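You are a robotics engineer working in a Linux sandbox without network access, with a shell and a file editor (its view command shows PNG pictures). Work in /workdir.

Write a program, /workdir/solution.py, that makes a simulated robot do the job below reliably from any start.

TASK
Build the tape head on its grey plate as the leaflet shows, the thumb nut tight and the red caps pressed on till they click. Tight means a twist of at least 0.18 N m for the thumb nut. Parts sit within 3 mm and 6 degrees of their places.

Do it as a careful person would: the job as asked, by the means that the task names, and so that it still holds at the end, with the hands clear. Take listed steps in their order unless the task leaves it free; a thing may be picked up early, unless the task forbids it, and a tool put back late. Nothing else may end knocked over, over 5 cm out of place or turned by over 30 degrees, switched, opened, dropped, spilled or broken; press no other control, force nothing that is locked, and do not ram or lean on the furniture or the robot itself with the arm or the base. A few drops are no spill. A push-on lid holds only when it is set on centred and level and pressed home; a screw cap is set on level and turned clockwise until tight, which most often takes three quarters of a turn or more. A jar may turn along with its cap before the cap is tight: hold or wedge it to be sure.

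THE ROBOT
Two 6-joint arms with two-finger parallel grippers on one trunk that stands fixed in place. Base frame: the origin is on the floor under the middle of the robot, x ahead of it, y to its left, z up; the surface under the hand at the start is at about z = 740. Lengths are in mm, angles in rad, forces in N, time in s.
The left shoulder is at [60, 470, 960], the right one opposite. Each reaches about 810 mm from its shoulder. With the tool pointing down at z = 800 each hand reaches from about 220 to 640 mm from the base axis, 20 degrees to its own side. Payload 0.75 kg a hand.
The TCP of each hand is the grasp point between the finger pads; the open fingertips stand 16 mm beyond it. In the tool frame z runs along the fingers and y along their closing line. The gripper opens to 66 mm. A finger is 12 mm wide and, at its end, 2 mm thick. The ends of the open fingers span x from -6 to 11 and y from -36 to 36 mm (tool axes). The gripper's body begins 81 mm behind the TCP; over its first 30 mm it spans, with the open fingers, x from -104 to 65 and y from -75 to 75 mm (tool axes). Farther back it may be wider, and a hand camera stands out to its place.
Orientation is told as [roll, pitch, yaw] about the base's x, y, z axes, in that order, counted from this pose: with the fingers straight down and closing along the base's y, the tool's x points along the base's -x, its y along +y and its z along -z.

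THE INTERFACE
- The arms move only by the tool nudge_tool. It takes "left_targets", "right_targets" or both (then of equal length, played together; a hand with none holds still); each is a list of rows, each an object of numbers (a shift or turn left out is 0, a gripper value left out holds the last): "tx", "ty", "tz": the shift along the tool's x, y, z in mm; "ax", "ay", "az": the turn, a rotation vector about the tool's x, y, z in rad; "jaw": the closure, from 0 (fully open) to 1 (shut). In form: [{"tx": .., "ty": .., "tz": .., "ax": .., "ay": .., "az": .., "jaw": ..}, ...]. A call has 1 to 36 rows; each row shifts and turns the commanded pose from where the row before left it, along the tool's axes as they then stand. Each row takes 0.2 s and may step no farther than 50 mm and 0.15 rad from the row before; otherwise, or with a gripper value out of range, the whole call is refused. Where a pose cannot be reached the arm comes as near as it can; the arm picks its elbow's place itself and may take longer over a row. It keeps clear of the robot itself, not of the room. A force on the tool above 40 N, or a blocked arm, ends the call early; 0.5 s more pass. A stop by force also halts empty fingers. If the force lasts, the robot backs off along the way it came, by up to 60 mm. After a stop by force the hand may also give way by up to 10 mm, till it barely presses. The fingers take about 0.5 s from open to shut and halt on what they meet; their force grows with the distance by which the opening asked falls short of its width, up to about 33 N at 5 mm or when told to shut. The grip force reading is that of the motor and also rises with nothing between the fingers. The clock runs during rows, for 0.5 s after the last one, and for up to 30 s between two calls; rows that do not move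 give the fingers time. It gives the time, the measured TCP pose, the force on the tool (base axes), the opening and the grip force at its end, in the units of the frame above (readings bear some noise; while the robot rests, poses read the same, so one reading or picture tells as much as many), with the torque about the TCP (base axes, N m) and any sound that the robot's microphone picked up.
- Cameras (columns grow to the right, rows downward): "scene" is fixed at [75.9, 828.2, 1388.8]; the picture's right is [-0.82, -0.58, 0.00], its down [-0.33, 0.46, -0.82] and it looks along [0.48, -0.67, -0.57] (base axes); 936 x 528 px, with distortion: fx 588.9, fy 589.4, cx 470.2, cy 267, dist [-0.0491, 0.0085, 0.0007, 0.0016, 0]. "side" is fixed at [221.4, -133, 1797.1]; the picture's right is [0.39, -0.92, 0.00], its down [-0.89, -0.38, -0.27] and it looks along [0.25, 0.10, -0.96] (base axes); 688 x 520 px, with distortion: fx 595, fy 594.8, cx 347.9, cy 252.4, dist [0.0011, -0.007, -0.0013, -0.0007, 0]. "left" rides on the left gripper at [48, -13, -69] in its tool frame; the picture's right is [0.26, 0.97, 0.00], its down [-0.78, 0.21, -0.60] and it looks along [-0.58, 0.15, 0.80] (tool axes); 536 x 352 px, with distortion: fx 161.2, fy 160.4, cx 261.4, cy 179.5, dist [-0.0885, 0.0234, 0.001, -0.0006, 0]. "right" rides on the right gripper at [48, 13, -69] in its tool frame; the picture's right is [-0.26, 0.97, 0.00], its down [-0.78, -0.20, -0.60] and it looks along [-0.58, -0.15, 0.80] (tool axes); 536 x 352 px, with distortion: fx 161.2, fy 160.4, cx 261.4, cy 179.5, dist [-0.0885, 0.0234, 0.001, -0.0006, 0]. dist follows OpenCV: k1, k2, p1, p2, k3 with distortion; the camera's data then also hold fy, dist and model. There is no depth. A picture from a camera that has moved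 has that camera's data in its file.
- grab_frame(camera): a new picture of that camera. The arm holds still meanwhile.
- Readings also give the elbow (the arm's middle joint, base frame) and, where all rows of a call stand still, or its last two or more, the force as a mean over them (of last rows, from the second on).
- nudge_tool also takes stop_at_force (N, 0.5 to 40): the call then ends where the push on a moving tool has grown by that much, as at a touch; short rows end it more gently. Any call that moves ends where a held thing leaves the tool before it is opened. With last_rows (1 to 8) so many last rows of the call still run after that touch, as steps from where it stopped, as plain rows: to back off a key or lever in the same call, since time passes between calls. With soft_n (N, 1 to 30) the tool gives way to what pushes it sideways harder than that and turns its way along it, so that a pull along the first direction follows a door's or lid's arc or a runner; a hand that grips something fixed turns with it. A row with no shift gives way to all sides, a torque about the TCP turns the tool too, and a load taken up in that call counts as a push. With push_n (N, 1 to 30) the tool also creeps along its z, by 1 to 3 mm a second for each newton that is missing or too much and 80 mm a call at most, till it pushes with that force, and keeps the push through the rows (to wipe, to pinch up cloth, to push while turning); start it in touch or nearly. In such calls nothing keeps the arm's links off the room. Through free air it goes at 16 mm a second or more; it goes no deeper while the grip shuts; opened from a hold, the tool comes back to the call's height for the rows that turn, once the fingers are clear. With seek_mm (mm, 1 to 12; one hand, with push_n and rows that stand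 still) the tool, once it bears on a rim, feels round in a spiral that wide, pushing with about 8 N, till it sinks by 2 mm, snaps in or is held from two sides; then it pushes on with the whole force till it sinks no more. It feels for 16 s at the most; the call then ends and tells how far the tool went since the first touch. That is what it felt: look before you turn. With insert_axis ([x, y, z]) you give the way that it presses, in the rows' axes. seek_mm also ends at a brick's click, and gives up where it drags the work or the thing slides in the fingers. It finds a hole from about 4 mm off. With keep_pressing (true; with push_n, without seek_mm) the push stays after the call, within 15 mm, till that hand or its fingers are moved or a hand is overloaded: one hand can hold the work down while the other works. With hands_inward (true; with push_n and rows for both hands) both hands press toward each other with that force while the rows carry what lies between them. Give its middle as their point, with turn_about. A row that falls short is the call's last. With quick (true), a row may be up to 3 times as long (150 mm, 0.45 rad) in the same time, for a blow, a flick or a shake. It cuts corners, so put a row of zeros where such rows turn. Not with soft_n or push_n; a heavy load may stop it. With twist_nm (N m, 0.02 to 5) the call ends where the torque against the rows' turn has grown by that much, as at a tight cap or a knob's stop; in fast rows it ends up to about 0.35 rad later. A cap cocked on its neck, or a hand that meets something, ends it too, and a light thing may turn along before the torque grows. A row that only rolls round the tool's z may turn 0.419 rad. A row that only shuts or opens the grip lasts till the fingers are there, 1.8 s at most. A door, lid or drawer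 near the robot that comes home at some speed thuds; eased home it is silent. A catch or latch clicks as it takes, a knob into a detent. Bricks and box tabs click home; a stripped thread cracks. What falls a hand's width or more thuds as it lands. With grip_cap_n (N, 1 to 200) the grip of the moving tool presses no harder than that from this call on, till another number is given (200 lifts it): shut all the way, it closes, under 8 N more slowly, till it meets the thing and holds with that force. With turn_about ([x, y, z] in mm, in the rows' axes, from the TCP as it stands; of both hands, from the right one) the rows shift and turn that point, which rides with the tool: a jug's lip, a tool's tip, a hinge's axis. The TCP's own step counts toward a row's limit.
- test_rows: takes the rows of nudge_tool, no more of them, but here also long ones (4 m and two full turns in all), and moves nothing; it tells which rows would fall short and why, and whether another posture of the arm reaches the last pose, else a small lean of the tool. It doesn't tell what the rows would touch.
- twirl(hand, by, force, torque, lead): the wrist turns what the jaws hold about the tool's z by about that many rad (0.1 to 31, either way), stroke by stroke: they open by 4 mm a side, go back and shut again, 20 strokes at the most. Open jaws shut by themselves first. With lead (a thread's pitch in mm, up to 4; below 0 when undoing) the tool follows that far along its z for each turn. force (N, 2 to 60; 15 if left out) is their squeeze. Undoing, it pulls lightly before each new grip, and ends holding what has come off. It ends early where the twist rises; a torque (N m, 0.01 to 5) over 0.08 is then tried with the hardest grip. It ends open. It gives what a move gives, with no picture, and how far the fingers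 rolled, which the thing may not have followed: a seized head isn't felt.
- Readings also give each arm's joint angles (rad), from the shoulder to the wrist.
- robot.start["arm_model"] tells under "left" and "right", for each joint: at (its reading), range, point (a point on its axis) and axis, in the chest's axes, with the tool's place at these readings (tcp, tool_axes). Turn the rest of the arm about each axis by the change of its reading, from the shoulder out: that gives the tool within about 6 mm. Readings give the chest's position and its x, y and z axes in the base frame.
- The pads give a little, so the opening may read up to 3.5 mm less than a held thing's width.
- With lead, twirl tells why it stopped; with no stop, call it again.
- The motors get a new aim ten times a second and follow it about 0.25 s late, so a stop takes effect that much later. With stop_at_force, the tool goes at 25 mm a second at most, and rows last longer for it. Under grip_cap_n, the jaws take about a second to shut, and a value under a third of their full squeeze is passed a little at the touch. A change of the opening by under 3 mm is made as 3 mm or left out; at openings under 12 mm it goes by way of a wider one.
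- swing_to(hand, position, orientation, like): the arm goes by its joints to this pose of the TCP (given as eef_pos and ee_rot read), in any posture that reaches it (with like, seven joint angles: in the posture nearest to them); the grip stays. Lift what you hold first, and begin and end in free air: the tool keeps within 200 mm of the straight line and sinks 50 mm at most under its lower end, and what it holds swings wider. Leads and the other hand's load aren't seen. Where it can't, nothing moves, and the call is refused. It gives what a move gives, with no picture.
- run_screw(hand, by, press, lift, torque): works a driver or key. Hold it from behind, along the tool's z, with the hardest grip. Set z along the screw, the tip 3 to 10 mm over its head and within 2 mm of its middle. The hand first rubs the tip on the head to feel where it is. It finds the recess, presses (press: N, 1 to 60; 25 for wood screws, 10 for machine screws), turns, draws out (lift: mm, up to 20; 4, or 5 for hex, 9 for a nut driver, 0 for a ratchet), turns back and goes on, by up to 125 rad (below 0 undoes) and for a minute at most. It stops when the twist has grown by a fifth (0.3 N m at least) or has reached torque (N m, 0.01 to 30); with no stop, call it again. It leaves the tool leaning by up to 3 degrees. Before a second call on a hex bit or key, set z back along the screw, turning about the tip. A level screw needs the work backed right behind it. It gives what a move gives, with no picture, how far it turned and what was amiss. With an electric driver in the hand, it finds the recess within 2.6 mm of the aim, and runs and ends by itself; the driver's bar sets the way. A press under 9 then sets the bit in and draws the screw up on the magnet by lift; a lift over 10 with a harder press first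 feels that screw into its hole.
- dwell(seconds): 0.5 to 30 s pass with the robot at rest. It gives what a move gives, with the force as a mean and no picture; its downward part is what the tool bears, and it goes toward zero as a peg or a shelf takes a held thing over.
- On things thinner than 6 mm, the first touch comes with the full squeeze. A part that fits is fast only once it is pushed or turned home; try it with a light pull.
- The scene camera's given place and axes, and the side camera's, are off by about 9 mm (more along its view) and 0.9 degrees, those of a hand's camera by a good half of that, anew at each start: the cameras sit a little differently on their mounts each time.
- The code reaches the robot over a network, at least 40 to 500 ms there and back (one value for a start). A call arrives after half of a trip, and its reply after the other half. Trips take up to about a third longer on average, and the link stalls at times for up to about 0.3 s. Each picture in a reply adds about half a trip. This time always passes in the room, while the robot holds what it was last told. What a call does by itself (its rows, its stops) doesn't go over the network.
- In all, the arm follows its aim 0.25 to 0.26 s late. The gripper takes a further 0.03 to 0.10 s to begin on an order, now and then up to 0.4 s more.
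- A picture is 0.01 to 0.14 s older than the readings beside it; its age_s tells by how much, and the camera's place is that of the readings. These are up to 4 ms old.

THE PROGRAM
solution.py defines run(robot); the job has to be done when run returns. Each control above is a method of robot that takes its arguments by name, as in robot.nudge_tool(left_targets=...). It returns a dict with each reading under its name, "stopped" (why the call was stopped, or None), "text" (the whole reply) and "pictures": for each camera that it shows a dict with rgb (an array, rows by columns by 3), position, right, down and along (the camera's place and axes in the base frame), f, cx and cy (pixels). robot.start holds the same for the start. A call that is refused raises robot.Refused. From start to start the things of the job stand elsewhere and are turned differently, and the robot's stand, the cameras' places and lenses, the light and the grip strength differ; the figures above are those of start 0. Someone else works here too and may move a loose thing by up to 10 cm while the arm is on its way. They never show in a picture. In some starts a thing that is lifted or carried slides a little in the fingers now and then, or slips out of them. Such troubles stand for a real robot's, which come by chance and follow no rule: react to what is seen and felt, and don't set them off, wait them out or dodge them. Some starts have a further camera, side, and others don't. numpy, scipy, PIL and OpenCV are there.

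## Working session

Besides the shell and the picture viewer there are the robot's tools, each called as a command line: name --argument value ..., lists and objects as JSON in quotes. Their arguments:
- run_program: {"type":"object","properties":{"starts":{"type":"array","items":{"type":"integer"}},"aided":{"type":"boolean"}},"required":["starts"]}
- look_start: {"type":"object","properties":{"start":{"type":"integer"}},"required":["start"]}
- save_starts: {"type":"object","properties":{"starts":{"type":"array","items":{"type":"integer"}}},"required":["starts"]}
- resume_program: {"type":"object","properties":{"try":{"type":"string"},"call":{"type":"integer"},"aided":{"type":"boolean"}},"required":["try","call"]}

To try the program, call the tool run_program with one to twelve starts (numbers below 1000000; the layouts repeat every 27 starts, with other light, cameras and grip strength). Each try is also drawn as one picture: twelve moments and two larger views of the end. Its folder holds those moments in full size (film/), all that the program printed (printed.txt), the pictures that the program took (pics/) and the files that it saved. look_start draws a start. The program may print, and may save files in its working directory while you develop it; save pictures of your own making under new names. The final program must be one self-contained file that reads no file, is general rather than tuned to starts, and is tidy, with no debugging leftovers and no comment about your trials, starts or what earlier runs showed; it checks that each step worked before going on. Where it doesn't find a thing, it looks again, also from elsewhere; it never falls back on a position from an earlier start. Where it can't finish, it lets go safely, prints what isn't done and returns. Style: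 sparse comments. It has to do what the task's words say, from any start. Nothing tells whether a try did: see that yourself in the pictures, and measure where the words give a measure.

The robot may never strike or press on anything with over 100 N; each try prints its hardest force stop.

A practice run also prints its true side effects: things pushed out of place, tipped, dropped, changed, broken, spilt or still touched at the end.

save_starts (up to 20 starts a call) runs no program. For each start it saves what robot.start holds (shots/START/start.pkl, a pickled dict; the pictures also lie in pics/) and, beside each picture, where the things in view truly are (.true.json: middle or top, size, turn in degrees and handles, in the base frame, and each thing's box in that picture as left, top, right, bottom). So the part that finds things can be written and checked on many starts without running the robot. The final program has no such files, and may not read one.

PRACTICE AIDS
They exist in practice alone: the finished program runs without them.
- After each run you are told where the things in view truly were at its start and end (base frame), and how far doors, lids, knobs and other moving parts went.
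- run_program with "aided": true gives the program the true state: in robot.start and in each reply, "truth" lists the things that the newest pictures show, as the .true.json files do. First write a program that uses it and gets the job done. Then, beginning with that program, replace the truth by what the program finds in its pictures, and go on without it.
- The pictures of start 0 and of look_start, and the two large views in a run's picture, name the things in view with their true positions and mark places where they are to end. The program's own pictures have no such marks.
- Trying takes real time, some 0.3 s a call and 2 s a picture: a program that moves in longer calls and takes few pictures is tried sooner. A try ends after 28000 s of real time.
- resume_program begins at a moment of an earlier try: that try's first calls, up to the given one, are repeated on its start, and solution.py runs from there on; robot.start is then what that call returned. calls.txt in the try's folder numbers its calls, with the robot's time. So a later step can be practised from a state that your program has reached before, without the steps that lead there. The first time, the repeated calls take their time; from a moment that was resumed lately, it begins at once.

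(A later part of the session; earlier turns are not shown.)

```bash
cd /workdir && ls && wc -l src/*.py && cat src/a_geom.py src/b_things.py
```

```text
__pycache__
dev
pics
runs
shots
solution.py
src
start0
v
  166 src/a_geom.py
   88 src/b_things.py
  132 src/c_view.py
  111 src/d_world.py
  216 src/e_arm.py
   69 src/f_room.py
   58 src/g_plan.py
  143 src/h_find.py
  447 src/j_job.py
   12 src/z_run.py
 1442 total
"""Builds the tape head with two soft arms, guided by their hand cameras.

Lengths are in mm, and heights count from the bench top. Poses are 4 x 4 matrices; small
changes of a pose are six numbers, a shift in mm and a rotation vector in mrad.
"""
import functools
import itertools

import cv2
import numpy as np
from scipy.spatial import ConvexHull
from scipy.spatial.transform import Rotation

BENCH = 740.0
X, Y, Z = range(3)


# ---------------------------------------------------------------- geometry

def shift(x=0.0, y=0.0, z=0.0):
    pose = np.eye(4)
    pose[:3, 3] = x, y, z
    return pose


def turn(axis, angle):
    pose, i, j = np.eye(4), (axis + 1) % 3, (axis + 2) % 3
    pose[i, i] = pose[j, j] = np.cos(angle)
    pose[j, i] = np.sin(angle)
    pose[i, j] = -pose[j, i]
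    return pose


def change(six):
    pose = shift(*six[:3])
    pose[:3, :3] = cv2.Rodrigues(np.asarray(six[3:], float) / 1000)[0]
    return pose


def as_six(pose):
    return np.r_[pose[:3, 3], Rotation.from_matrix(pose[:3, :3]).as_rotvec() * 1000]


def inv(pose):
    back = np.eye(4)
    back[:3, :3] = pose[:3, :3].T
    back[:3, 3] = -pose[:3, 3] @ pose[:3, :3]
    return back


def carry(pose, points):
    return points @ pose[:3, :3].T + pose[:3, 3]


def norm(vectors):
    return np.sqrt(np.sum(np.square(vectors), -1))


def wrap(angle, period=2 * np.pi):
    return (angle + period / 2) % period - period / 2


def circle(count):
    angle = np.arange(count) * 2 * np.pi / count
    return np.stack([np.cos(angle), np.sin(angle), 0 * angle], 1)


def line(a, b, step=2.5):
    a, b = np.asarray(a, float), np.asarray(b, float)
    count = max(2, int(norm(b - a) / step))
    return a + (np.arange(count)[:, None] + 0.5) / count * (b - a)


def slopes(pose_at, state, slots, frame):
    """How a pose changes, in the axes of frame, with the given slots of the state."""
    before, after = inv(frame), inv(pose_at(state)) @ frame
    out = np.zeros((6, len(state)))
    for slot in slots:
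        moved = state.copy()
        moved[slot] += 1e-4
        d = (before @ pose_at(moved) @ after - np.eye(4)) * 1e4
        out[:, slot] = d[0, 3], d[1, 3], d[2, 3], d[2, 1] * 1e3, d[0, 2] * 1e3, d[1, 0] * 1e3
    return out


class Tube:
    """An upright cylinder. Its crisp edges: b(ottom), t(op), s(ides), h(ole)."""

    def __init__(self, low, high, radius, bore=0.0, edges='btsh', at=(0.0, 0.0)):
        self.low, self.high, self.radius, self.bore = low, high, radius, bore
        self.edges, self.at = edges, np.array([*at, 0.0])
        around = circle(int(8 + radius * 0.7))
        levels = np.linspace(low, high, 2 + int((high - low) / 9))
        self.skin = np.vstack([self.at + around * radius + (0, 0, z) for z in levels])

    def outline(self, eye):
        """Yields edge points with their tangents and outward directions."""
        for edge, radius, z, out, up in (('b', self.radius, self.low, 1, -1),
                                         ('t', self.radius, self.high, 1, 1),
                                         ('h', self.bore, self.high, -1, 1)):
            if edge in self.edges and radius:
                around = circle(int(np.clip(radius * 3, 20, 90)))
                yield (self.at + around * radius + (0, 0, z), np.cross((0, 0, 1), around),
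                       around * out + (0, 0, up))
        away = (eye - self.at)[:2]
        if 's' in self.edges and norm(away) > self.radius:
            for side in (1, -1):
                angle = np.arctan2(away[1], away[0]) + side * np.arccos(self.radius / norm(away))
                out = np.array([np.cos(angle), np.sin(angle), 0])
                foot = self.at + out * self.radius
                yield line(foot + (0, 0, self.low), foot + (0, 0, self.high), 2), (0, 0, 1), out

    def hides(self, points, eye, grow):
        ray = eye - points + 1e-9
        a = (self.low - grow - points[:, Z]) / ray[:, Z]
        b = (self.high + grow - points[:, Z]) / ray[:, Z]
        enter, leave = np.maximum(np.minimum(a, b), 0), np.minimum(np.maximum(a, b), 1)
        start, ray = (points - self.at)[:, :2], ray[:, :2]
        nearest = np.clip(-np.sum(start * ray, 1) / np.sum(ray * ray, 1), enter, leave)
        least, first, last = (norm(start + t[:, None] * ray) for t in (nearest, enter, leave))
        return (leave > enter) & (least < self.radius + grow) & (np.maximum(first, last) > self.bore - grow)

    def gap(self, points):
        reach = norm((points - self.at)[:, :2])
        inward = self.bore - reach if self.bore else -np.inf
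        return np.maximum(np.maximum(reach - self.radius, inward),
                          np.maximum(self.low - points[:, Z], points[:, Z] - self.high))


class Hull:
    """A convex solid, with crisp edges given as (from, to, outward direction)."""

    def __init__(self, corners, edges=()):
        self.skin, self.edges = np.array(corners, float), edges
        self.planes = np.unique(ConvexHull(self.skin).equations.round(4), axis=0)

    def outline(self, eye):
        for a, b, out in self.edges:
            along = np.subtract(b, a)
            yield line(a, b, 1.5 + norm(along) / 100), along / norm(along), out

    def hides(self, points, eye, grow):
        height = points @ self.planes[:, :3].T + self.planes[:, 3] - grow
        rate = (eye - points) @ self.planes[:, :3].T + 1e-9
        enter = np.where(rate < 0, -height / rate, 0).max(1)
        leave = np.where(rate > 0, -height / rate, 1).min(1)
        return np.minimum(leave, 1) > np.maximum(enter, 0)

    def gap(self, points):
        return (points @ self.planes[:, :3].T + self.planes[:, 3]).max(1)


def box(xs, ys, zs, edges='', pose=np.eye(4), step=None):
    spans, crisp = np.array([xs, ys, zs], float), []
    for axis, ends in itertools.product(range(3), itertools.product((0, 1), repeat=2)):
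        if ('s' if axis == Z else 'bt'[ends[1]]) in edges:
            others, pair, out = [k for k in range(3) if k != axis], np.zeros((2, 3)), np.zeros(3)
            pair[:, axis], pair[:, others] = spans[axis], spans[others, ends]
            out[others] = 2 * np.array(ends) - 1
            crisp.append((*carry(pose, pair), pose[:3, :3] @ out))
    solid = Hull(carry(pose, np.array(list(itertools.product(*spans)))), crisp)
    if step:
        grid = [np.linspace(a, b, 2 + int((b - a) / step)) for a, b in spans]
        solid.skin = carry(pose, np.array(list(itertools.product(*grid))))
    return solid


# ---------------------------------------------------------------- the things of the job

class Kind:
    """A shape with its colour and, for a part, where the finger pads take it."""

    def __init__(self, name, tint, solids, width=0.0, grip_height=0.0, depth=6.0, aside=0.0, play=10.0):
        self.name, self.tint, self.solids = name, tint, solids
        self.width, self.grip_height, self.depth, self.aside, self.play = width, grip_height, depth, aside, play
        self.skin = np.vstack([solid.skin for solid in solids])
        self.height, self.radius = self.skin[:, Z].max(), norm(self.skin[:, :2]).max()
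        first = solids[0]
        self.mark = first.skin.mean(0) * (1, 1, 0.3) if isinstance(first, Hull) else np.array([0, 0.78 * first.radius, first.high])


SPINDLE, POCKET = (0.0, 60.0), (-40.0, -104.0)
NEAR_POST, MIDDLE_POST, END_POST = (-36.0, -52.0), (42.0, -28.0), (36.0, -98.0)
MAT, PLATE_TOP, SPINDLE_TOP, POST_TOP, POCKET_TOP = 1.2, 13.7, 98.5, 70.0, 25.3

PLATE = Kind('plate', 'grey', [
    box((-68, 68), (-125, 125), (0, PLATE_TOP), 'bts', step=12),
    Tube(PLATE_TOP, 81, 6, 0, 'bs', SPINDLE), Tube(81, SPINDLE_TOP, 4, 0, 's', SPINDLE),
    box((-16.5, 16.5), (-10.5, 10.5), (PLATE_TOP, POCKET_TOP), 't', shift(*POCKET), step=8),
    *[tube for post in (NEAR_POST, MIDDLE_POST, END_POST) for tube in (
        Tube(PLATE_TOP, 22, 7, 0, 'bts', post), Tube(22, 61, 5, 0, 'ts', post),
        Tube(61, POST_TOP, 4, 0, 'ts', post))]])
LEAFLET = Kind('leaflet', 'pale', [
    box((0, 2), (-210, 210), (0, 300), 'bs', turn(Y, 0.349), step=14),
    box((2, 145), (-210, 210), (0, 3), 'b', step=20),
    Hull([(x, y, z) for x, z in ((3, 0), (145, 0), (55, 145)) for y in (-190, 190)])])
WALL = Kind('wall', 'grey', [box((0, 40), (-900, 900), (0, 900), 'b')])
RING = Kind('brake ring', 'brown', [Tube(0, 10.2, 22, 6.15)], 44, 7, 4.5)
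HUB = Kind('reel hub', 'dark', [Tube(0, 3.4, 60, 0, 'bt'), Tube(3.4, 29, 36.5, 34.2, 'tsh'),
                                Tube(3.4, 33.7, 11.8, 6.15, 'th')], 23.6, 26, 8, play=6)
ROLL = Kind('tape roll', 'brown', [Tube(0, 30.3, 54.9, 37.3)], 17.6, 25, 5, aside=46.1, play=7)
DISC = Kind('clamp disc', 'blue', [Tube(0, 3.4, 45.8, 0, 'bt'), Tube(3.4, 15.3, 14.5, 6.1, 'bth')], 29, 11, 5)
SLEEVE = Kind('spacer sleeve', 'pale', [Tube(0, 11.8, 11.1, 6.2, 'th')], 22, 7.5, 5)
NUT = Kind('thumb nut', 'brass', [Tube(0, 17, 15.2, 4.2, 'th')], 30, 12, 6)
GUIDE = Kind('guide roller', 'pale', [Tube(0, 4, 14.2, 0, 'b'), Tube(4, 35, 11, 0, 's'),
                                      Tube(35, 38, 14.2, 5.25, 'th')], 28, 26, 6)
PINCH = Kind('pinch roller', 'dark', [Tube(0, 36.9, 15.8, 5.25)], 32, 25, 8)
CAP = Kind('red cap', 'red', [Tube(0, 12.4, 8.9, 0, 'bts')], 18, 8, 5)
WIPER = Kind('felt wiper', 'felt', [box((-7, 7), (-12.8, 12.8), (0, 45.6), 'bts', step=7)], 26, 34, 8)
PARTS = {RING: 1, HUB: 1, ROLL: 1, DISC: 1, SLEEVE: 1, NUT: 1, PINCH: 1, GUIDE: 2, CAP: 3, WIPER: 1}


class Site:
    """A part's place on the plate, with the heights of its foot: home, meeting its pin, and as low as it is carried."""

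    def __init__(self, kind, at, seat, entry, stop=None):
        self.kind, self.at, self.seat, self.entry, self.stop = kind, at, seat, entry, stop or seat
        self.part, self.fast = None, kind not in (NUT, CAP)

    @property
    def done(self):
        return self.part is not None and self.fast


def leaflet_steps():
    posts = NEAR_POST, MIDDLE_POST, END_POST
    return [Site(RING, SPINDLE, 14, SPINDLE_TOP), Site(HUB, SPINDLE, 24, SPINDLE_TOP), Site(ROLL, SPINDLE, 27.5, 53, 35),
            Site(DISC, SPINDLE, 58, SPINDLE_TOP), Site(SLEEVE, SPINDLE, 74, SPINDLE_TOP),
            Site(NUT, SPINDLE, 86, SPINDLE_TOP, 92.5),
            *[Site(kind, post, 24, POST_TOP) for kind, post in zip((PINCH, GUIDE, GUIDE), posts)],
            *[Site(CAP, post, 63, POST_TOP, 64) for post in posts], Site(WIPER, POCKET, 14, POCKET_TOP)]


@functools.lru_cache(maxsize=64)
def fingers(opening):
    """Two wedges and their thumb loops, in the tool frame."""
    wedges, loops = [], []
    for side in (1, -1):
        def point(x, out, back):
            return x, side * (opening / 2 + out), 16 - back
        far = [point(-1.79 - 0.356 * back, 0.08 + 0.098 * back, back) for back in (2, 58)]
        near = [point(7.96 + 0.203 * back, 2.23 + 0.429 * back, back) for back in (2, 44)]
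        tip = [point(x, 0, 0) for x in (1, 6.6)]
        wedges.append(Hull([point(x, out, back) for back in (0, 62) for x in (-1.8 - 0.356 * back, 8 + 0.203 * back)
                            for out in (0.08 + 0.098 * back, 2.23 + 0.46 * back)],
                           [(*far, (-1, -side, 0)), (*near, (1, side, 0)), (*tip, (0, -side, 1))]))
        loops.append(Hull([point(x, out, back) for out in (7, 36)
                           for x, back in ((14, 46), (22, 51), (26, 62), (22, 90), (-24, 90), (-24, 62))]))
    return wedges, loops


FINGERTIP = np.array([5.0, 0, 16])
HAND = [box((-28, 24), (-72, 72), (-112, -74)), box((22, 65), (-26, 26), (-95, -58)), box((-40, 40), (-42, 42), (-240, -110)),
        Hull([(x, y, z) for x, z in ((-25, -100), (-104, -94), (-118, -122), (-80, -143), (-25, -130)) for y in (-23, 23)])]
```

```bash
cd /workdir && cat src/e_arm.py src/f_room.py
```

```text
# ---------------------------------------------------------------- the arms

UPPER_ARM, FOREARM, WRIST = 305.86, 300.03, 199.75
FLANGE = shift(WRIST) @ turn(Y, np.pi / 2)
DOWN = turn(Y, np.pi)
JOINT_LOW = np.array([-3.0, -1.5, 0.2, -2.9, 0.15, -2.9])
JOINT_HIGH = np.array([3.0, 1.38, 2.85, 2.9, 2.12, 2.9])
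MOUNTS = {'left': (48, -12.6, -69.1, -543.6, -418.4, 1264.0), 'right': (48, 12.6, -69.1, -448.3, -582.4, 1758.8)}
ROW_KEYS = ('tx', 'ty', 'tz', 'ax', 'ay', 'az')


def forward(q):
    """The tool's pose from the shoulder. q: yaw, lean of the upper arm, elbow, roll, wrist, twist."""
    return (turn(Z, q[0]) @ turn(Y, q[1] - np.pi / 2) @ shift(UPPER_ARM) @ turn(Y, q[2]) @ shift(FOREARM)
            @ turn(X, q[3]) @ turn(Y, q[4]) @ turn(X, q[5]) @ FLANGE)


def backward(pose):
    pose = pose @ inv(FLANGE)
    x, y, z = pose[:3, 3]
    elbow = np.arccos(np.clip((x * x + y * y + z * z - UPPER_ARM ** 2 - FOREARM ** 2) / (2 * UPPER_ARM * FOREARM), -1, 1))
    yaw = np.arctan2(y, x)
    lean = np.arctan2(np.hypot(x, y), z) - np.arctan2(FOREARM * np.sin(elbow), UPPER_ARM + FOREARM * np.cos(elbow))
    rest = inv(turn(Z, yaw) @ turn(Y, lean + elbow - np.pi / 2)) @ pose
    return np.array([yaw, lean, elbow, np.arctan2(rest[1, 0], -rest[2, 0]), np.arccos(np.clip(rest[0, 0], -1, 1)),
                     np.arctan2(rest[0, 1], rest[0, 2])])


def jacobian(q):
    """Shift (mm) and turn (rad) of the tool per rad of each joint, in the base's axes."""
    here = forward(q)
    return slopes(forward, q, range(6), shift(*here[:3, 3])) / np.array([1, 1, 1, 1e3, 1e3, 1e3])[:, None]


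def displaced(q, offset):
    """Joints that shift the tool by about offset while the wrist stays as it is."""
    goal, q = forward(q)[:3, 3] + offset, q.copy()
    for _ in range(5):
        rates = jacobian(q)[:3, :3]
        q[:3] += np.linalg.solve(rates.T @ rates + 1500 * np.eye(3), rates.T @ (goal - forward(q)[:3, 3]))
    return q


def weight_levers(q):
    """Roughly the torque (N m) that the arm's own weight puts on each joint."""
    upper, fore = np.sin(q[1]), np.sin(q[1] + q[2])
    hand = fore * np.cos(q[4]) + np.cos(q[1] + q[2]) * np.cos(q[3]) * np.sin(q[4])
    return np.array([0, 7.5 * upper + 4 * fore + 0.7 * hand, 4 * fore + 0.7 * hand,
                     -0.7 * fore * np.sin(q[3]) * np.sin(q[4]),
                     0.7 * (fore * np.cos(q[3]) * np.cos(q[4]) + np.cos(q[1] + q[2]) * np.sin(q[4])), 0])


class Linkage:
    """An arm's joint readings, and the errors that lie between them and the true pose of its tool."""

    RESIDUE = np.array([0.5, 0.5, 0.5, 2, 2, 2])

    def __init__(self, world, name):
        self.world, self.name = world, name
        self.side = 1 if name == 'left' else -1
        self.shoulder = shift(60, 470 * self.side, 960 - BENCH)
        self.offsets, self.flex, self.stand, self.tip, self.residue, self.mount = groups = [
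            world.new_slots(sigmas) for sigmas in ([35, 35, 35, 70, 45, 50], [0.01, 3, 3, 10, 10, 0.01], [3, 3, 4, 6, 6, 3],
                                                   [1, 0.5, 1, 4, 4, 4], self.RESIDUE, [5, 5, 5, 6, 6, 6])]
        self.slots = np.concatenate(groups)
        # The joints' offsets turn the tool by degrees but shift it by millimetres only.
        rates = jacobian(backward(inv(self.shoulder) @ shift(350, 300 * self.side, 150) @ DOWN))[:3] / 1000
        block = np.ix_(self.offsets, self.offsets)
        world.cover[block] = np.linalg.inv(np.linalg.inv(world.cover[block]) + rates.T @ rates / 7 ** 2)
        self.jaws = Body(None, world.new_slots(np.full(6, 0.01)), self)
        self.looked_from = None

    def read(self, reply):
        """Blends the joint angles with the tool's pose, as both readings bear noise."""
        angles = np.array(reply[self.name + '_joint angles'])[[0, 1, 3, 4, 5, 6]]
        q = angles * (-self.side, 1, 1, -self.side, 1, -self.side) + (0, 0.1955, -0.1957, 0, -0.0005, 0)
        told = shift(*reply[self.name + '_eef_pos']) @ shift(z=-BENCH)
        told[:3, :3] = Rotation.from_euler('xyz', reply[self.name + '_ee_rot']).as_matrix() @ DOWN[:3, :3]
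        self.told = told = inv(self.shoulder) @ told
        here, noise = forward(q), np.array([0.2, 0.2, 0.2, 1e-3, 1e-3, 1e-3])
        miss = np.r_[told[:3, 3] - here[:3, 3], as_six(told @ inv(here))[3:] / 1000] / noise
        rates = jacobian(q) / noise[:, None]
        self.q = q + np.linalg.solve(rates.T @ rates + np.eye(6) / 5e-4 ** 2, rates.T @ miss)
        self.opening = reply[self.name + '_gripper_width']
        self.wedges, self.loops = fingers(self.opening)
        self.jaws.kind = Kind('fingers', 'finger', self.wedges)

    def bend(self, state, q):
        return (state[self.offsets] + state[self.flex] * weight_levers(q)) / 1000

    def pose_at(self, state, q=None):
        q = self.q if q is None else q
        return (self.shoulder @ change(state[self.stand]) @ forward(q + self.bend(state, q))
                @ change(state[self.tip] + state[self.residue]))

    def camera_at(self, state):
        return self.pose_at(state) @ change(state[self.mount] * (1, 1, 1, 0, 0, 0)) @ change(MOUNTS[self.name]) \
            @ change(state[self.mount] * (0, 0, 0, 1, 1, 1))

    def joints_for(self, pose):
        state = self.world.state
        q = backward(inv(self.shoulder @ change(state[self.stand])) @ pose @ inv(change(state[self.tip] + state[self.residue])))
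        return q - self.bend(state, q - self.bend(state, q))

    def age(self):
        """The part of the error that no model explains holds only near where it was seen."""
        here = forward(self.q)
        moved = as_six(inv(self.looked_from) @ here) if self.looked_from is not None else np.zeros(6)
        keep = 0.85 * np.exp(-norm(moved[:3]) / 150 - norm(moved[3:]) / 700)
        self.world.loosen(self.residue, self.RESIDUE * np.sqrt(1 - keep ** 2), keep)
        self.looked_from = here


class Stopped(Exception):
    """A move ended early."""


class Arm(Linkage):
    """Moves a linkage. Its joints are soft, so each is aimed past its goal by its sag and friction."""

    FRICTION = np.array([3, 10, 7, 2, 4, 3]) / 1000
    SAG = np.array([0, 1.7, 1.8, 0, 0, 0]) / 1000
    STIFFNESS = np.array([100, 240, 230, 40, 110, 20.0])

    def __init__(self, robot, world, name):
        super().__init__(world, name)
        self.robot, self.held, self.heard = robot, None, ''
        self.trim = np.array([-self.FRICTION, self.FRICTION])
        self.take(robot.start)
        self.aim = self.told

    @property
    def pose(self):
        return self.world.pose(self)

    def take(self, reply):
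        self.read(reply)
        self.reply, self.force = reply, np.array(reply[self.name + '_force'])
        self.heard += str(reply.get('heard') or '')

    def swing(self, q):
        """An absolute move in free air, after which the commanded pose is known again."""
        aim = forward(q - self.SAG * weight_levers(q))
        goal = shift(z=BENCH) @ self.shoulder @ aim
        like = np.insert((q - (0, 0.1955, -0.1957, 0, 0, 0)) * (-self.side, 1, 1, -self.side, 1, -self.side), 2, 0)
        self.take(self.robot.swing_to(
            hand=self.name, position=goal[:3, 3].tolist(), like=like.tolist(),
            orientation=Rotation.from_matrix(goal[:3, :3] @ DOWN[:3, :3]).as_euler('xyz').tolist()))
        self.aim = aim

    def send(self, rows, **options):
        self.take(self.robot.nudge_tool(**{self.name + '_targets': rows}, **options))
        if self.reply['stopped']:
            self.aim = self.told
            raise Stopped(self.reply['stopped'])

    def follow(self, path, push=0.0, learn=True):
        """Runs through joint positions, a row each, and ends pushing down with push (N)."""
        sense, last, rows = np.zeros(6), self.q, []
        for q in [*path, path[-1]]:
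            sense, last = np.clip(sense + (q - last) / 1.5e-3, -1, 1), q
            extra = ((1 - sense) * self.trim[0] + (1 + sense) * self.trim[1]) / 2 - self.SAG * weight_levers(q)
            if push:
                extra = extra - jacobian(q)[Z] / 1000 * push / self.STIFFNESS
            goal, start = forward(q + extra), self.aim
            whole = as_six(inv(start) @ goal)
            count = 1 + int(max(norm(whole[:3]) / 45, norm(whole[3:]) / 140))
            for k in range(count):
                aim = start @ change(whole * (k + 1) / count)
                step = as_six(inv(self.aim) @ aim) / (1, 1, 1, 1e3, 1e3, 1e3)
                rows.append(dict(zip(ROW_KEYS, step.tolist())))
                self.aim = aim
        for first in range(0, len(rows), 36):
            self.send(rows[first:first + 36])
        if learn:
            miss = np.clip(path[-1] - self.q, -0.015, 0.015) * (np.abs(sense) > 0.6)
            self.trim += miss * np.where(np.array([sense < 0, sense > 0]), 0.8, 0.3)
            band = np.clip((self.trim[1] - self.trim[0]) / 2, 0.3 * self.FRICTION, 2.5 * self.FRICTION)
            lead = np.where(sense > 0, self.trim[1] - band, self.trim[0] + band)
            self.trim = np.array([lead - band, lead + band])

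    def slide(self, goal, step=4.0, **options):
        """A straight move of the tool, by step (mm) a row."""
        start = self.pose
        whole = as_six(inv(start) @ goal)
        count = 1 + int(max(norm(whole[:3]), norm(whole[3:]) / 6) / step)
        self.follow([self.joints_for(start @ change(whole * (k + 1) / count)) for k in range(count)], **options)

    def settle(self, goal, within=0.4, tries=4):
        for _ in range(tries):
            miss = goal[:3, 3] - self.pose[:3, 3]
            if norm(miss * (1, 1, 0.5)) < within and norm(as_six(inv(goal) @ self.pose)[3:]) < 15 * within:
                break
            self.slide(goal)

    def roll(self, by, step=0.4, **options):
        """Turns the last joint alone, clockwise as the tool looks."""
        count = 1 + int(abs(by) / step)
        self.aim = self.aim @ turn(Z, by)
        self.send([{'az': by / count}] * count, **options)

    def twist(self):
        """The torque against a clockwise roll, with the joint's friction in it."""
        return -np.dot(self.reply[self.name + '_moment'], self.told[:3, Z])

    def heard_click(self):
        return 'snap' in self.heard or 'click' in self.heard

    def grip(self, opening, **options):
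        self.send([{'jaw': float(np.clip(1 - opening / 66, 0, 1))}], **options)

    def view(self):
        self.age()
        return View(self.robot.grab_frame(camera=self.name)['pictures'][self.name])


# ---------------------------------------------------------------- keeping clear

def stance(place, heading, lean):
    """The tool at a place, turned to a heading and leaning that way about its closing line."""
    return shift(*place) @ turn(Z, heading) @ turn(Y, -lean) @ DOWN


def heading_of(pose):
    return np.arctan2(-pose[0, 1], pose[1, 1])


class Room:
    """The obstacles as they are known now, for one hand with a given opening and load."""

    def __init__(self, world, arm, opening, load=None, ignore=()):
        self.arm, self.load = arm, load
        bodies = [body for body in world.bodies if body not in ignore and not isinstance(body.parent, Arm)]
        self.cloud = np.vstack([carry(world.pose(body), body.kind.skin) for body in bodies] + [[(0, 0, -999)]])
        self.walls = [(inv(world.pose(body)), solid, 4 * (body.kind is WALL))
                      for body in bodies if body.kind in (WALL, LEAFLET) for solid in body.kind.solids]
        wedges, loops = fingers(round(opening))
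        self.solids = [(s, 2.0) for s in wedges] + [(s, 5.0) for s in loops] + [(s, 9.0) for s in HAND]
        self.corners = np.vstack([solid.skin for solid, _ in self.solids])
        self.margins = np.concatenate([[margin] * len(solid.skin) for solid, margin in self.solids])

    def spare(self, tool):
        """The least room (mm) left beyond the margins, up to 25."""
        corners = carry(tool, self.corners)
        rooms = [np.where(self.margins > 2, corners[:, Z] - self.margins, 25)]
        rooms += [solid.gap(carry(back, corners)) - self.margins - extra for back, solid, extra in self.walls]
        near = carry(inv(tool), self.cloud)
        near = near[norm(near - (0, 0, -100)) < 215]
        rooms += [solid.gap(near) - margin for solid, margin in self.solids]
        if self.load:
            kind, pose = self.load
            rooms += [solid.gap(carry(inv(pose), near)) - 4 for solid in kind.solids]
            rooms += [solid.gap(carry(back @ tool @ pose, kind.skin)) - 4 for back, solid, _ in self.walls]
            rooms.append(carry(tool @ pose, kind.skin)[:, Z] - 4)
        return min(25, np.concatenate(rooms).min())

    def route(self, start, goal):
        """Joint positions from start to goal: up, across and down, as low and direct as is clear."""
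        def tool(q):
            return self.arm.pose_at(self.arm.world.state, q)

        a, b, best = tool(start)[:3, 3], tool(goal)[:3, 3], None
        allowed = min(0, self.spare(tool(start)), self.spare(tool(goal))) - 1
        options = itertools.product((0, 20, 45, 75, 110, 160), (0, 45, 100, 170, 250))
        for rise, back in sorted(options, key=lambda option: option[0] + 1.5 * option[1]):
            top = max(a[Z], b[Z]) + rise
            stops = [start, displaced(start, (-back, 0, top - a[Z])), displaced(goal, (-back, 0, top - b[Z])), goal]
            if any(np.any(q < JOINT_LOW) or np.any(q > JOINT_HIGH) for q in stops[1:3]):
                continue
            legs, room = [], 25
            for p, r in zip(stops, stops[1:]):
                count = int(np.ceil(np.abs((r - p) * (550, 550, 450, 200, 260, 180)).max() / 20))
                legs.append([p + (r - p) * (k + 1) / count for k in range(count)])
            for pose in map(tool, itertools.chain(*legs)):
                apart = min(norm(pose[:2, 3] - a[:2]), norm(pose[:2, 3] - b[:2]))
                room = min(room, self.spare(pose) - min(8, apart / 5))
                if best and room <= best[0] or room < -30:
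                    break
            else:
                up, across, down = legs
                best = room, up + across[:2] + across[2:-2][1::2] + across[2:][-2:] + down + [goal]
            if room >= allowed:
                break
        return best[1] if best and best[0] > allowed - 6 else None
```

```bash
cd /workdir && cat src/g_plan.py src/z_run.py; cat dev/build.sh dev/harness.py dev/expF.py
```

```text
# ---------------------------------------------------------------- choosing how to hold a part

LEANS = (0.0, 0.15, 0.3, 0.45, 0.6, 0.7, 0.8, 0.9)
SPINS = (0.0, *[side * spin for spin in (0.15, 0.3, 0.45, 0.6, 0.8, 1.0, 1.2, 1.45, 1.7, 2.0) for side in (1, -1)])


class Grasp:
    """A way to hold a part; tool is the tool's pose in a frame at the part's foot, facing its heading."""

    def __init__(self, arm, kind, lean, variant):
        self.arm, self.kind, self.lean = arm, kind, lean
        self.across = kind is WIPER and variant < 0
        self.width = 14 if self.across else kind.width
        self.opening = min(66, self.width + 2 * kind.play)
        floor = 3.4 if kind is DISC else 0
        height = max(kind.grip_height, floor + 2 + kind.depth * np.cos(lean) + 5 * np.sin(lean))
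        self.tool = stance((0, kind.aside * variant, height), 0, lean) @ shift(0 if kind is NUT else -2, 0, kind.depth - 16)

    def slack(self, along, across, up, about_along, about_across):
        """Sigmas for the held part's own axes, from those along and across the finger pads."""
        sigmas = np.array([along, across, up, about_along, about_across, 3])
        return sigmas[[1, 0, 2, 4, 3, 5]] if self.across else sigmas

    def at(self, place, heading):
        return shift(*place[:3, 3]) @ turn(Z, heading) @ self.tool

    def headings(self, place):
        """Headings to try, each with how far it is turned from the arm's own direction."""
        outward = np.arctan2(*(place[:2, 3] - self.arm.shoulder[:2, 3])[::-1])
        if self.kind is not WIPER:
            return [(outward + spin, spin) for spin in SPINS]
        spin = wrap(np.arctan2(place[1, 0], place[0, 0]) + self.across * np.pi / 2 - outward, np.pi)
        return [(outward + s, s) for s in (spin, spin - np.copysign(np.pi, spin)) if abs(s) < 2.2]

    def best_heading(self, room, place, rises):
        """(cost, heading) for the part at place, and lifted from there by each of the rises."""
        best = np.inf, None
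        for heading, spin in self.headings(place):
            cost = 0.6 * spin ** 2 + (self.lean - 0.15) ** 2
            if cost > best[0]:
                continue
            tools = [shift(z=rise) @ self.at(place, heading) for rise in rises]
            q = np.array([self.arm.joints_for(tool) for tool in tools])
            if np.any(q < JOINT_LOW + (0, 0, 0.22, 0, 0.07, 0)) or np.any(q > JOINT_HIGH - 0.05):
                continue
            cost += 5 * max(0, 0.95 - q[:, 2].min()) ** 2 + 5 * max(0, 0.7 - q[:, 4].min()) ** 2
            if cost < best[0]:
                spare = min(room.spare(tool) for tool in tools)
                if spare > -2:
                    best = min(best, (cost + 1.5 * (max(0, 12 - spare) / 12) ** 2, heading), key=lambda pair: pair[0])
        return best


def grasps(arms, kind, upright=False):
    variants = (1, -1) if kind in (ROLL, WIPER) else (1,)
    return [Grasp(arm, kind, lean, variant) for arm in arms for lean in LEANS[:1 if upright else None] for variant in variants]



def run(robot):
    job = Job(robot)
    try:
        job.find_plate()
        job.search(job.missing, least=len(LOOKOUTS))
        for site in job.sites:
            job.fill(site)
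    except job.mishaps as trouble:
        print('Stopped:', trouble)
    job.leave()
#!/bin/sh
cd /workdir
if [ -n "$1" ]; then cat src/[a-y]_*.py dev/harness.py dev/$1.py > solution.py; else cat src/[a-z]_*.py | grep -v '#D$' > solution.py; fi
python3 -m py_compile solution.py

import pickle, time, os
np.set_printoptions(precision=2,suppress=True,linewidth=190)
NAMES={'brake ring':RING,'reel hub':HUB,'amber tape roll':ROLL,'clamp disc':DISC,'spacer sleeve':SLEEVE,'thumb nut':NUT,'guide roller':GUIDE,'pinch roller':PINCH,'retaining cap':CAP,'felt wiper':WIPER,'tape head plate':PLATE}
import builtins
say=builtins.print
def quiet():
    f=open('debug.txt','w')
    globals()['print']=lambda *a,**k: say(*a,**{**k,'file':f,'flush':True})
class Rec:
    def __init__(s,robot): s.r=robot; s.start=robot.start; s.Refused=robot.Refused; s.n=globals().get('N0',0); s.f=open('log.pkl','wb'); s.put(('start',{},robot.start)); s.truth=robot.start.get('truth'); s.spent={}; s.known={}
    def put(s,x): pickle.dump(x,s.f); s.f.flush()
    def __getattr__(s,n):
        def f(**k):
            t0=time.time(); r=getattr(s.r,n)(**k); s.spent[n]=round(s.spent.get(n,0)+time.time()-t0,1); s.n+=1; s.put((n,k,r))
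            if r.get('truth'): s.truth=r['truth']; s.known.update({(t['name'],tuple(np.round(np.array(t['centre'])/9))):t for t in s.truth})
            extra=[l for l in r.get('text','').split('\n') if l and not l.startswith(('left_','right_','time_s','chest')) and 'joints allow' not in l]
            if extra and n!='grab_frame': print('   <%d %s>'%(s.n,n),' | '.join(extra)[:400])
            return r
        return f
def draw(view,tracks,k=2):
    im=cv2.resize(np.clip(view.rgb,0,255).astype(np.uint8),None,fx=k,fy=k,interpolation=cv2.INTER_CUBIC)
    for t in tracks.values():
        for u,g in zip(t.pixels,t.good): cv2.circle(im,tuple(np.round((u*k+(k-1)/2)*4).astype(int)),2,(255,0,255) if g else (255,255,0),-1,cv2.LINE_AA,2)
    return im[::-1,::-1]

def spy(J,r):
    W=J.world; learn=W.learn
    def f(v,a,bodies):
        before=a.pose; tr=learn(v,a,bodies); d=as_six(inv(before)@a.pose)
        print(r.n,'look',a.name,d,' '.join(f'{b.kind.name.split()[-1]}:{t.size:.0f}/{t.match:.2f}' for b,t in tr.items()))
        if a.held and a.held in W.bodies: print('     held',W.state[a.held.slots],'w',a.opening,W.pose(a.held)[:3,3]+[0,0,740+a.held.kind.height/2],[(t['centre'],t['tilt']) for t in r.truth or [] if NAMES.get(t['name']) is a.held.kind])
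        cv2.imwrite(f'o{r.n:04d}.jpg',draw(v,tr)[...,::-1])
        pickle.dump(dict(n=r.n,hand=a.name,camera=a.camera_at(W.state),tool=a.pose,opening=a.opening,bodies=[(id(b),b.kind.name,W.pose(b),'held' if isinstance(b.parent,Arm) else 'on' if b.parent else 'free') for b in W.bodies]),r.g); r.g.flush()
        return tr
    W.learn=f; r.g=open('poses.pkl','wb')

import io
def _consts(): return {k:v for k,v in globals().items() if isinstance(v,(type,Kind)) and getattr(v,'__module__',None)==Job.__module__ or k=='HAND'}
def dump_job(J,path,extra=None):
    names={id(v):k for k,v in _consts().items()}
    class P(pickle.Pickler):
        def persistent_id(s,o):
            if o is J.robot: return 'robot'
            return names.get(id(o))
    learn=J.world.__dict__.pop('learn',None); J.finder=None
    keep=[(a,a.reply) for a in J.arms]
    for a in J.arms: a.reply={k:v for k,v in a.reply.items() if k!='pictures'}
    with open(path,'wb') as f: P(f).dump((J,extra))
    for a,x in keep: a.reply=x
    if learn: J.world.learn=learn
def load_job(path,robot):
    C=_consts()
    class U(pickle.Unpickler):
        def persistent_load(s,k): return robot if k=='robot' else C[k]
    return U(open(path,'rb')).load()

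def checkpoints(J,r):
    fill=Job.fill
    def f(s,site):
        dump_job(J,f'job{r.n}.pkl'); print('CHECKPOINT',r.n,site.kind.name,'t',J.arms[0].reply['time_s'],J.arms[1].reply['time_s'])
        return fill(s,site)
    Job.fill=f

def report(J,r):
    W=J.world; T=[t for t in r.known.values() if t['name'] in NAMES]; out=[]
    P=W.pose(J.plate); used=set(); errs=[0]
    tp=[t for t in T if t['name']=='tape head plate']
    off=np.r_[P[:2,3]-tp[0]['centre'][:2]] if tp else np.zeros(2)
    for t in T:
        c=[(norm(W.pose(b)[:2,3]-t['centre'][:2]-off),i) for i,b in enumerate(W.bodies) if b.kind is NAMES[t['name']]]
        if c and min(c)[0]<20: used.add(min(c)[1]); errs.append(min(c)[0])
        else: out.append(f"MISS {t['name']}{t['centre'][:2]}")
    for i,b in enumerate(W.bodies):
        if b.kind in PARTS and i not in used: out.append(f'FALSE {b.kind.name}{W.pose(b)[:2,3]}')
    f=lambda k:[(inv(P)@W.pose(b))[:3,3].round().tolist()+[round(float(heading_of(W.pose(b))),2)] for b in W.bodies if b.kind is k]
    say('REPORT',P[:2,3],'off',off,'yaw %.2f'%heading_of(P),'front %.0f'%(J.front-P[0,3]),'err %.1f'%max(errs),'L',f(LEAFLET),'W',f(WALL),' '.join(out),[k.name for k in J.missing()],flush=True)
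def run(robot):
    quiet(); r=Rec(robot); J=Job(r); W=J.world; spy(J,r); checkpoints(J,r)
    try:
        J.find_plate(); J.search(J.missing,least=len(LOOKOUTS))
        for s in J.sites: J.fill(s)
    except J.mishaps as t: say('Stopped',t)
    J.leave(); say([s.kind.name for s in J.sites if not s.done])
```

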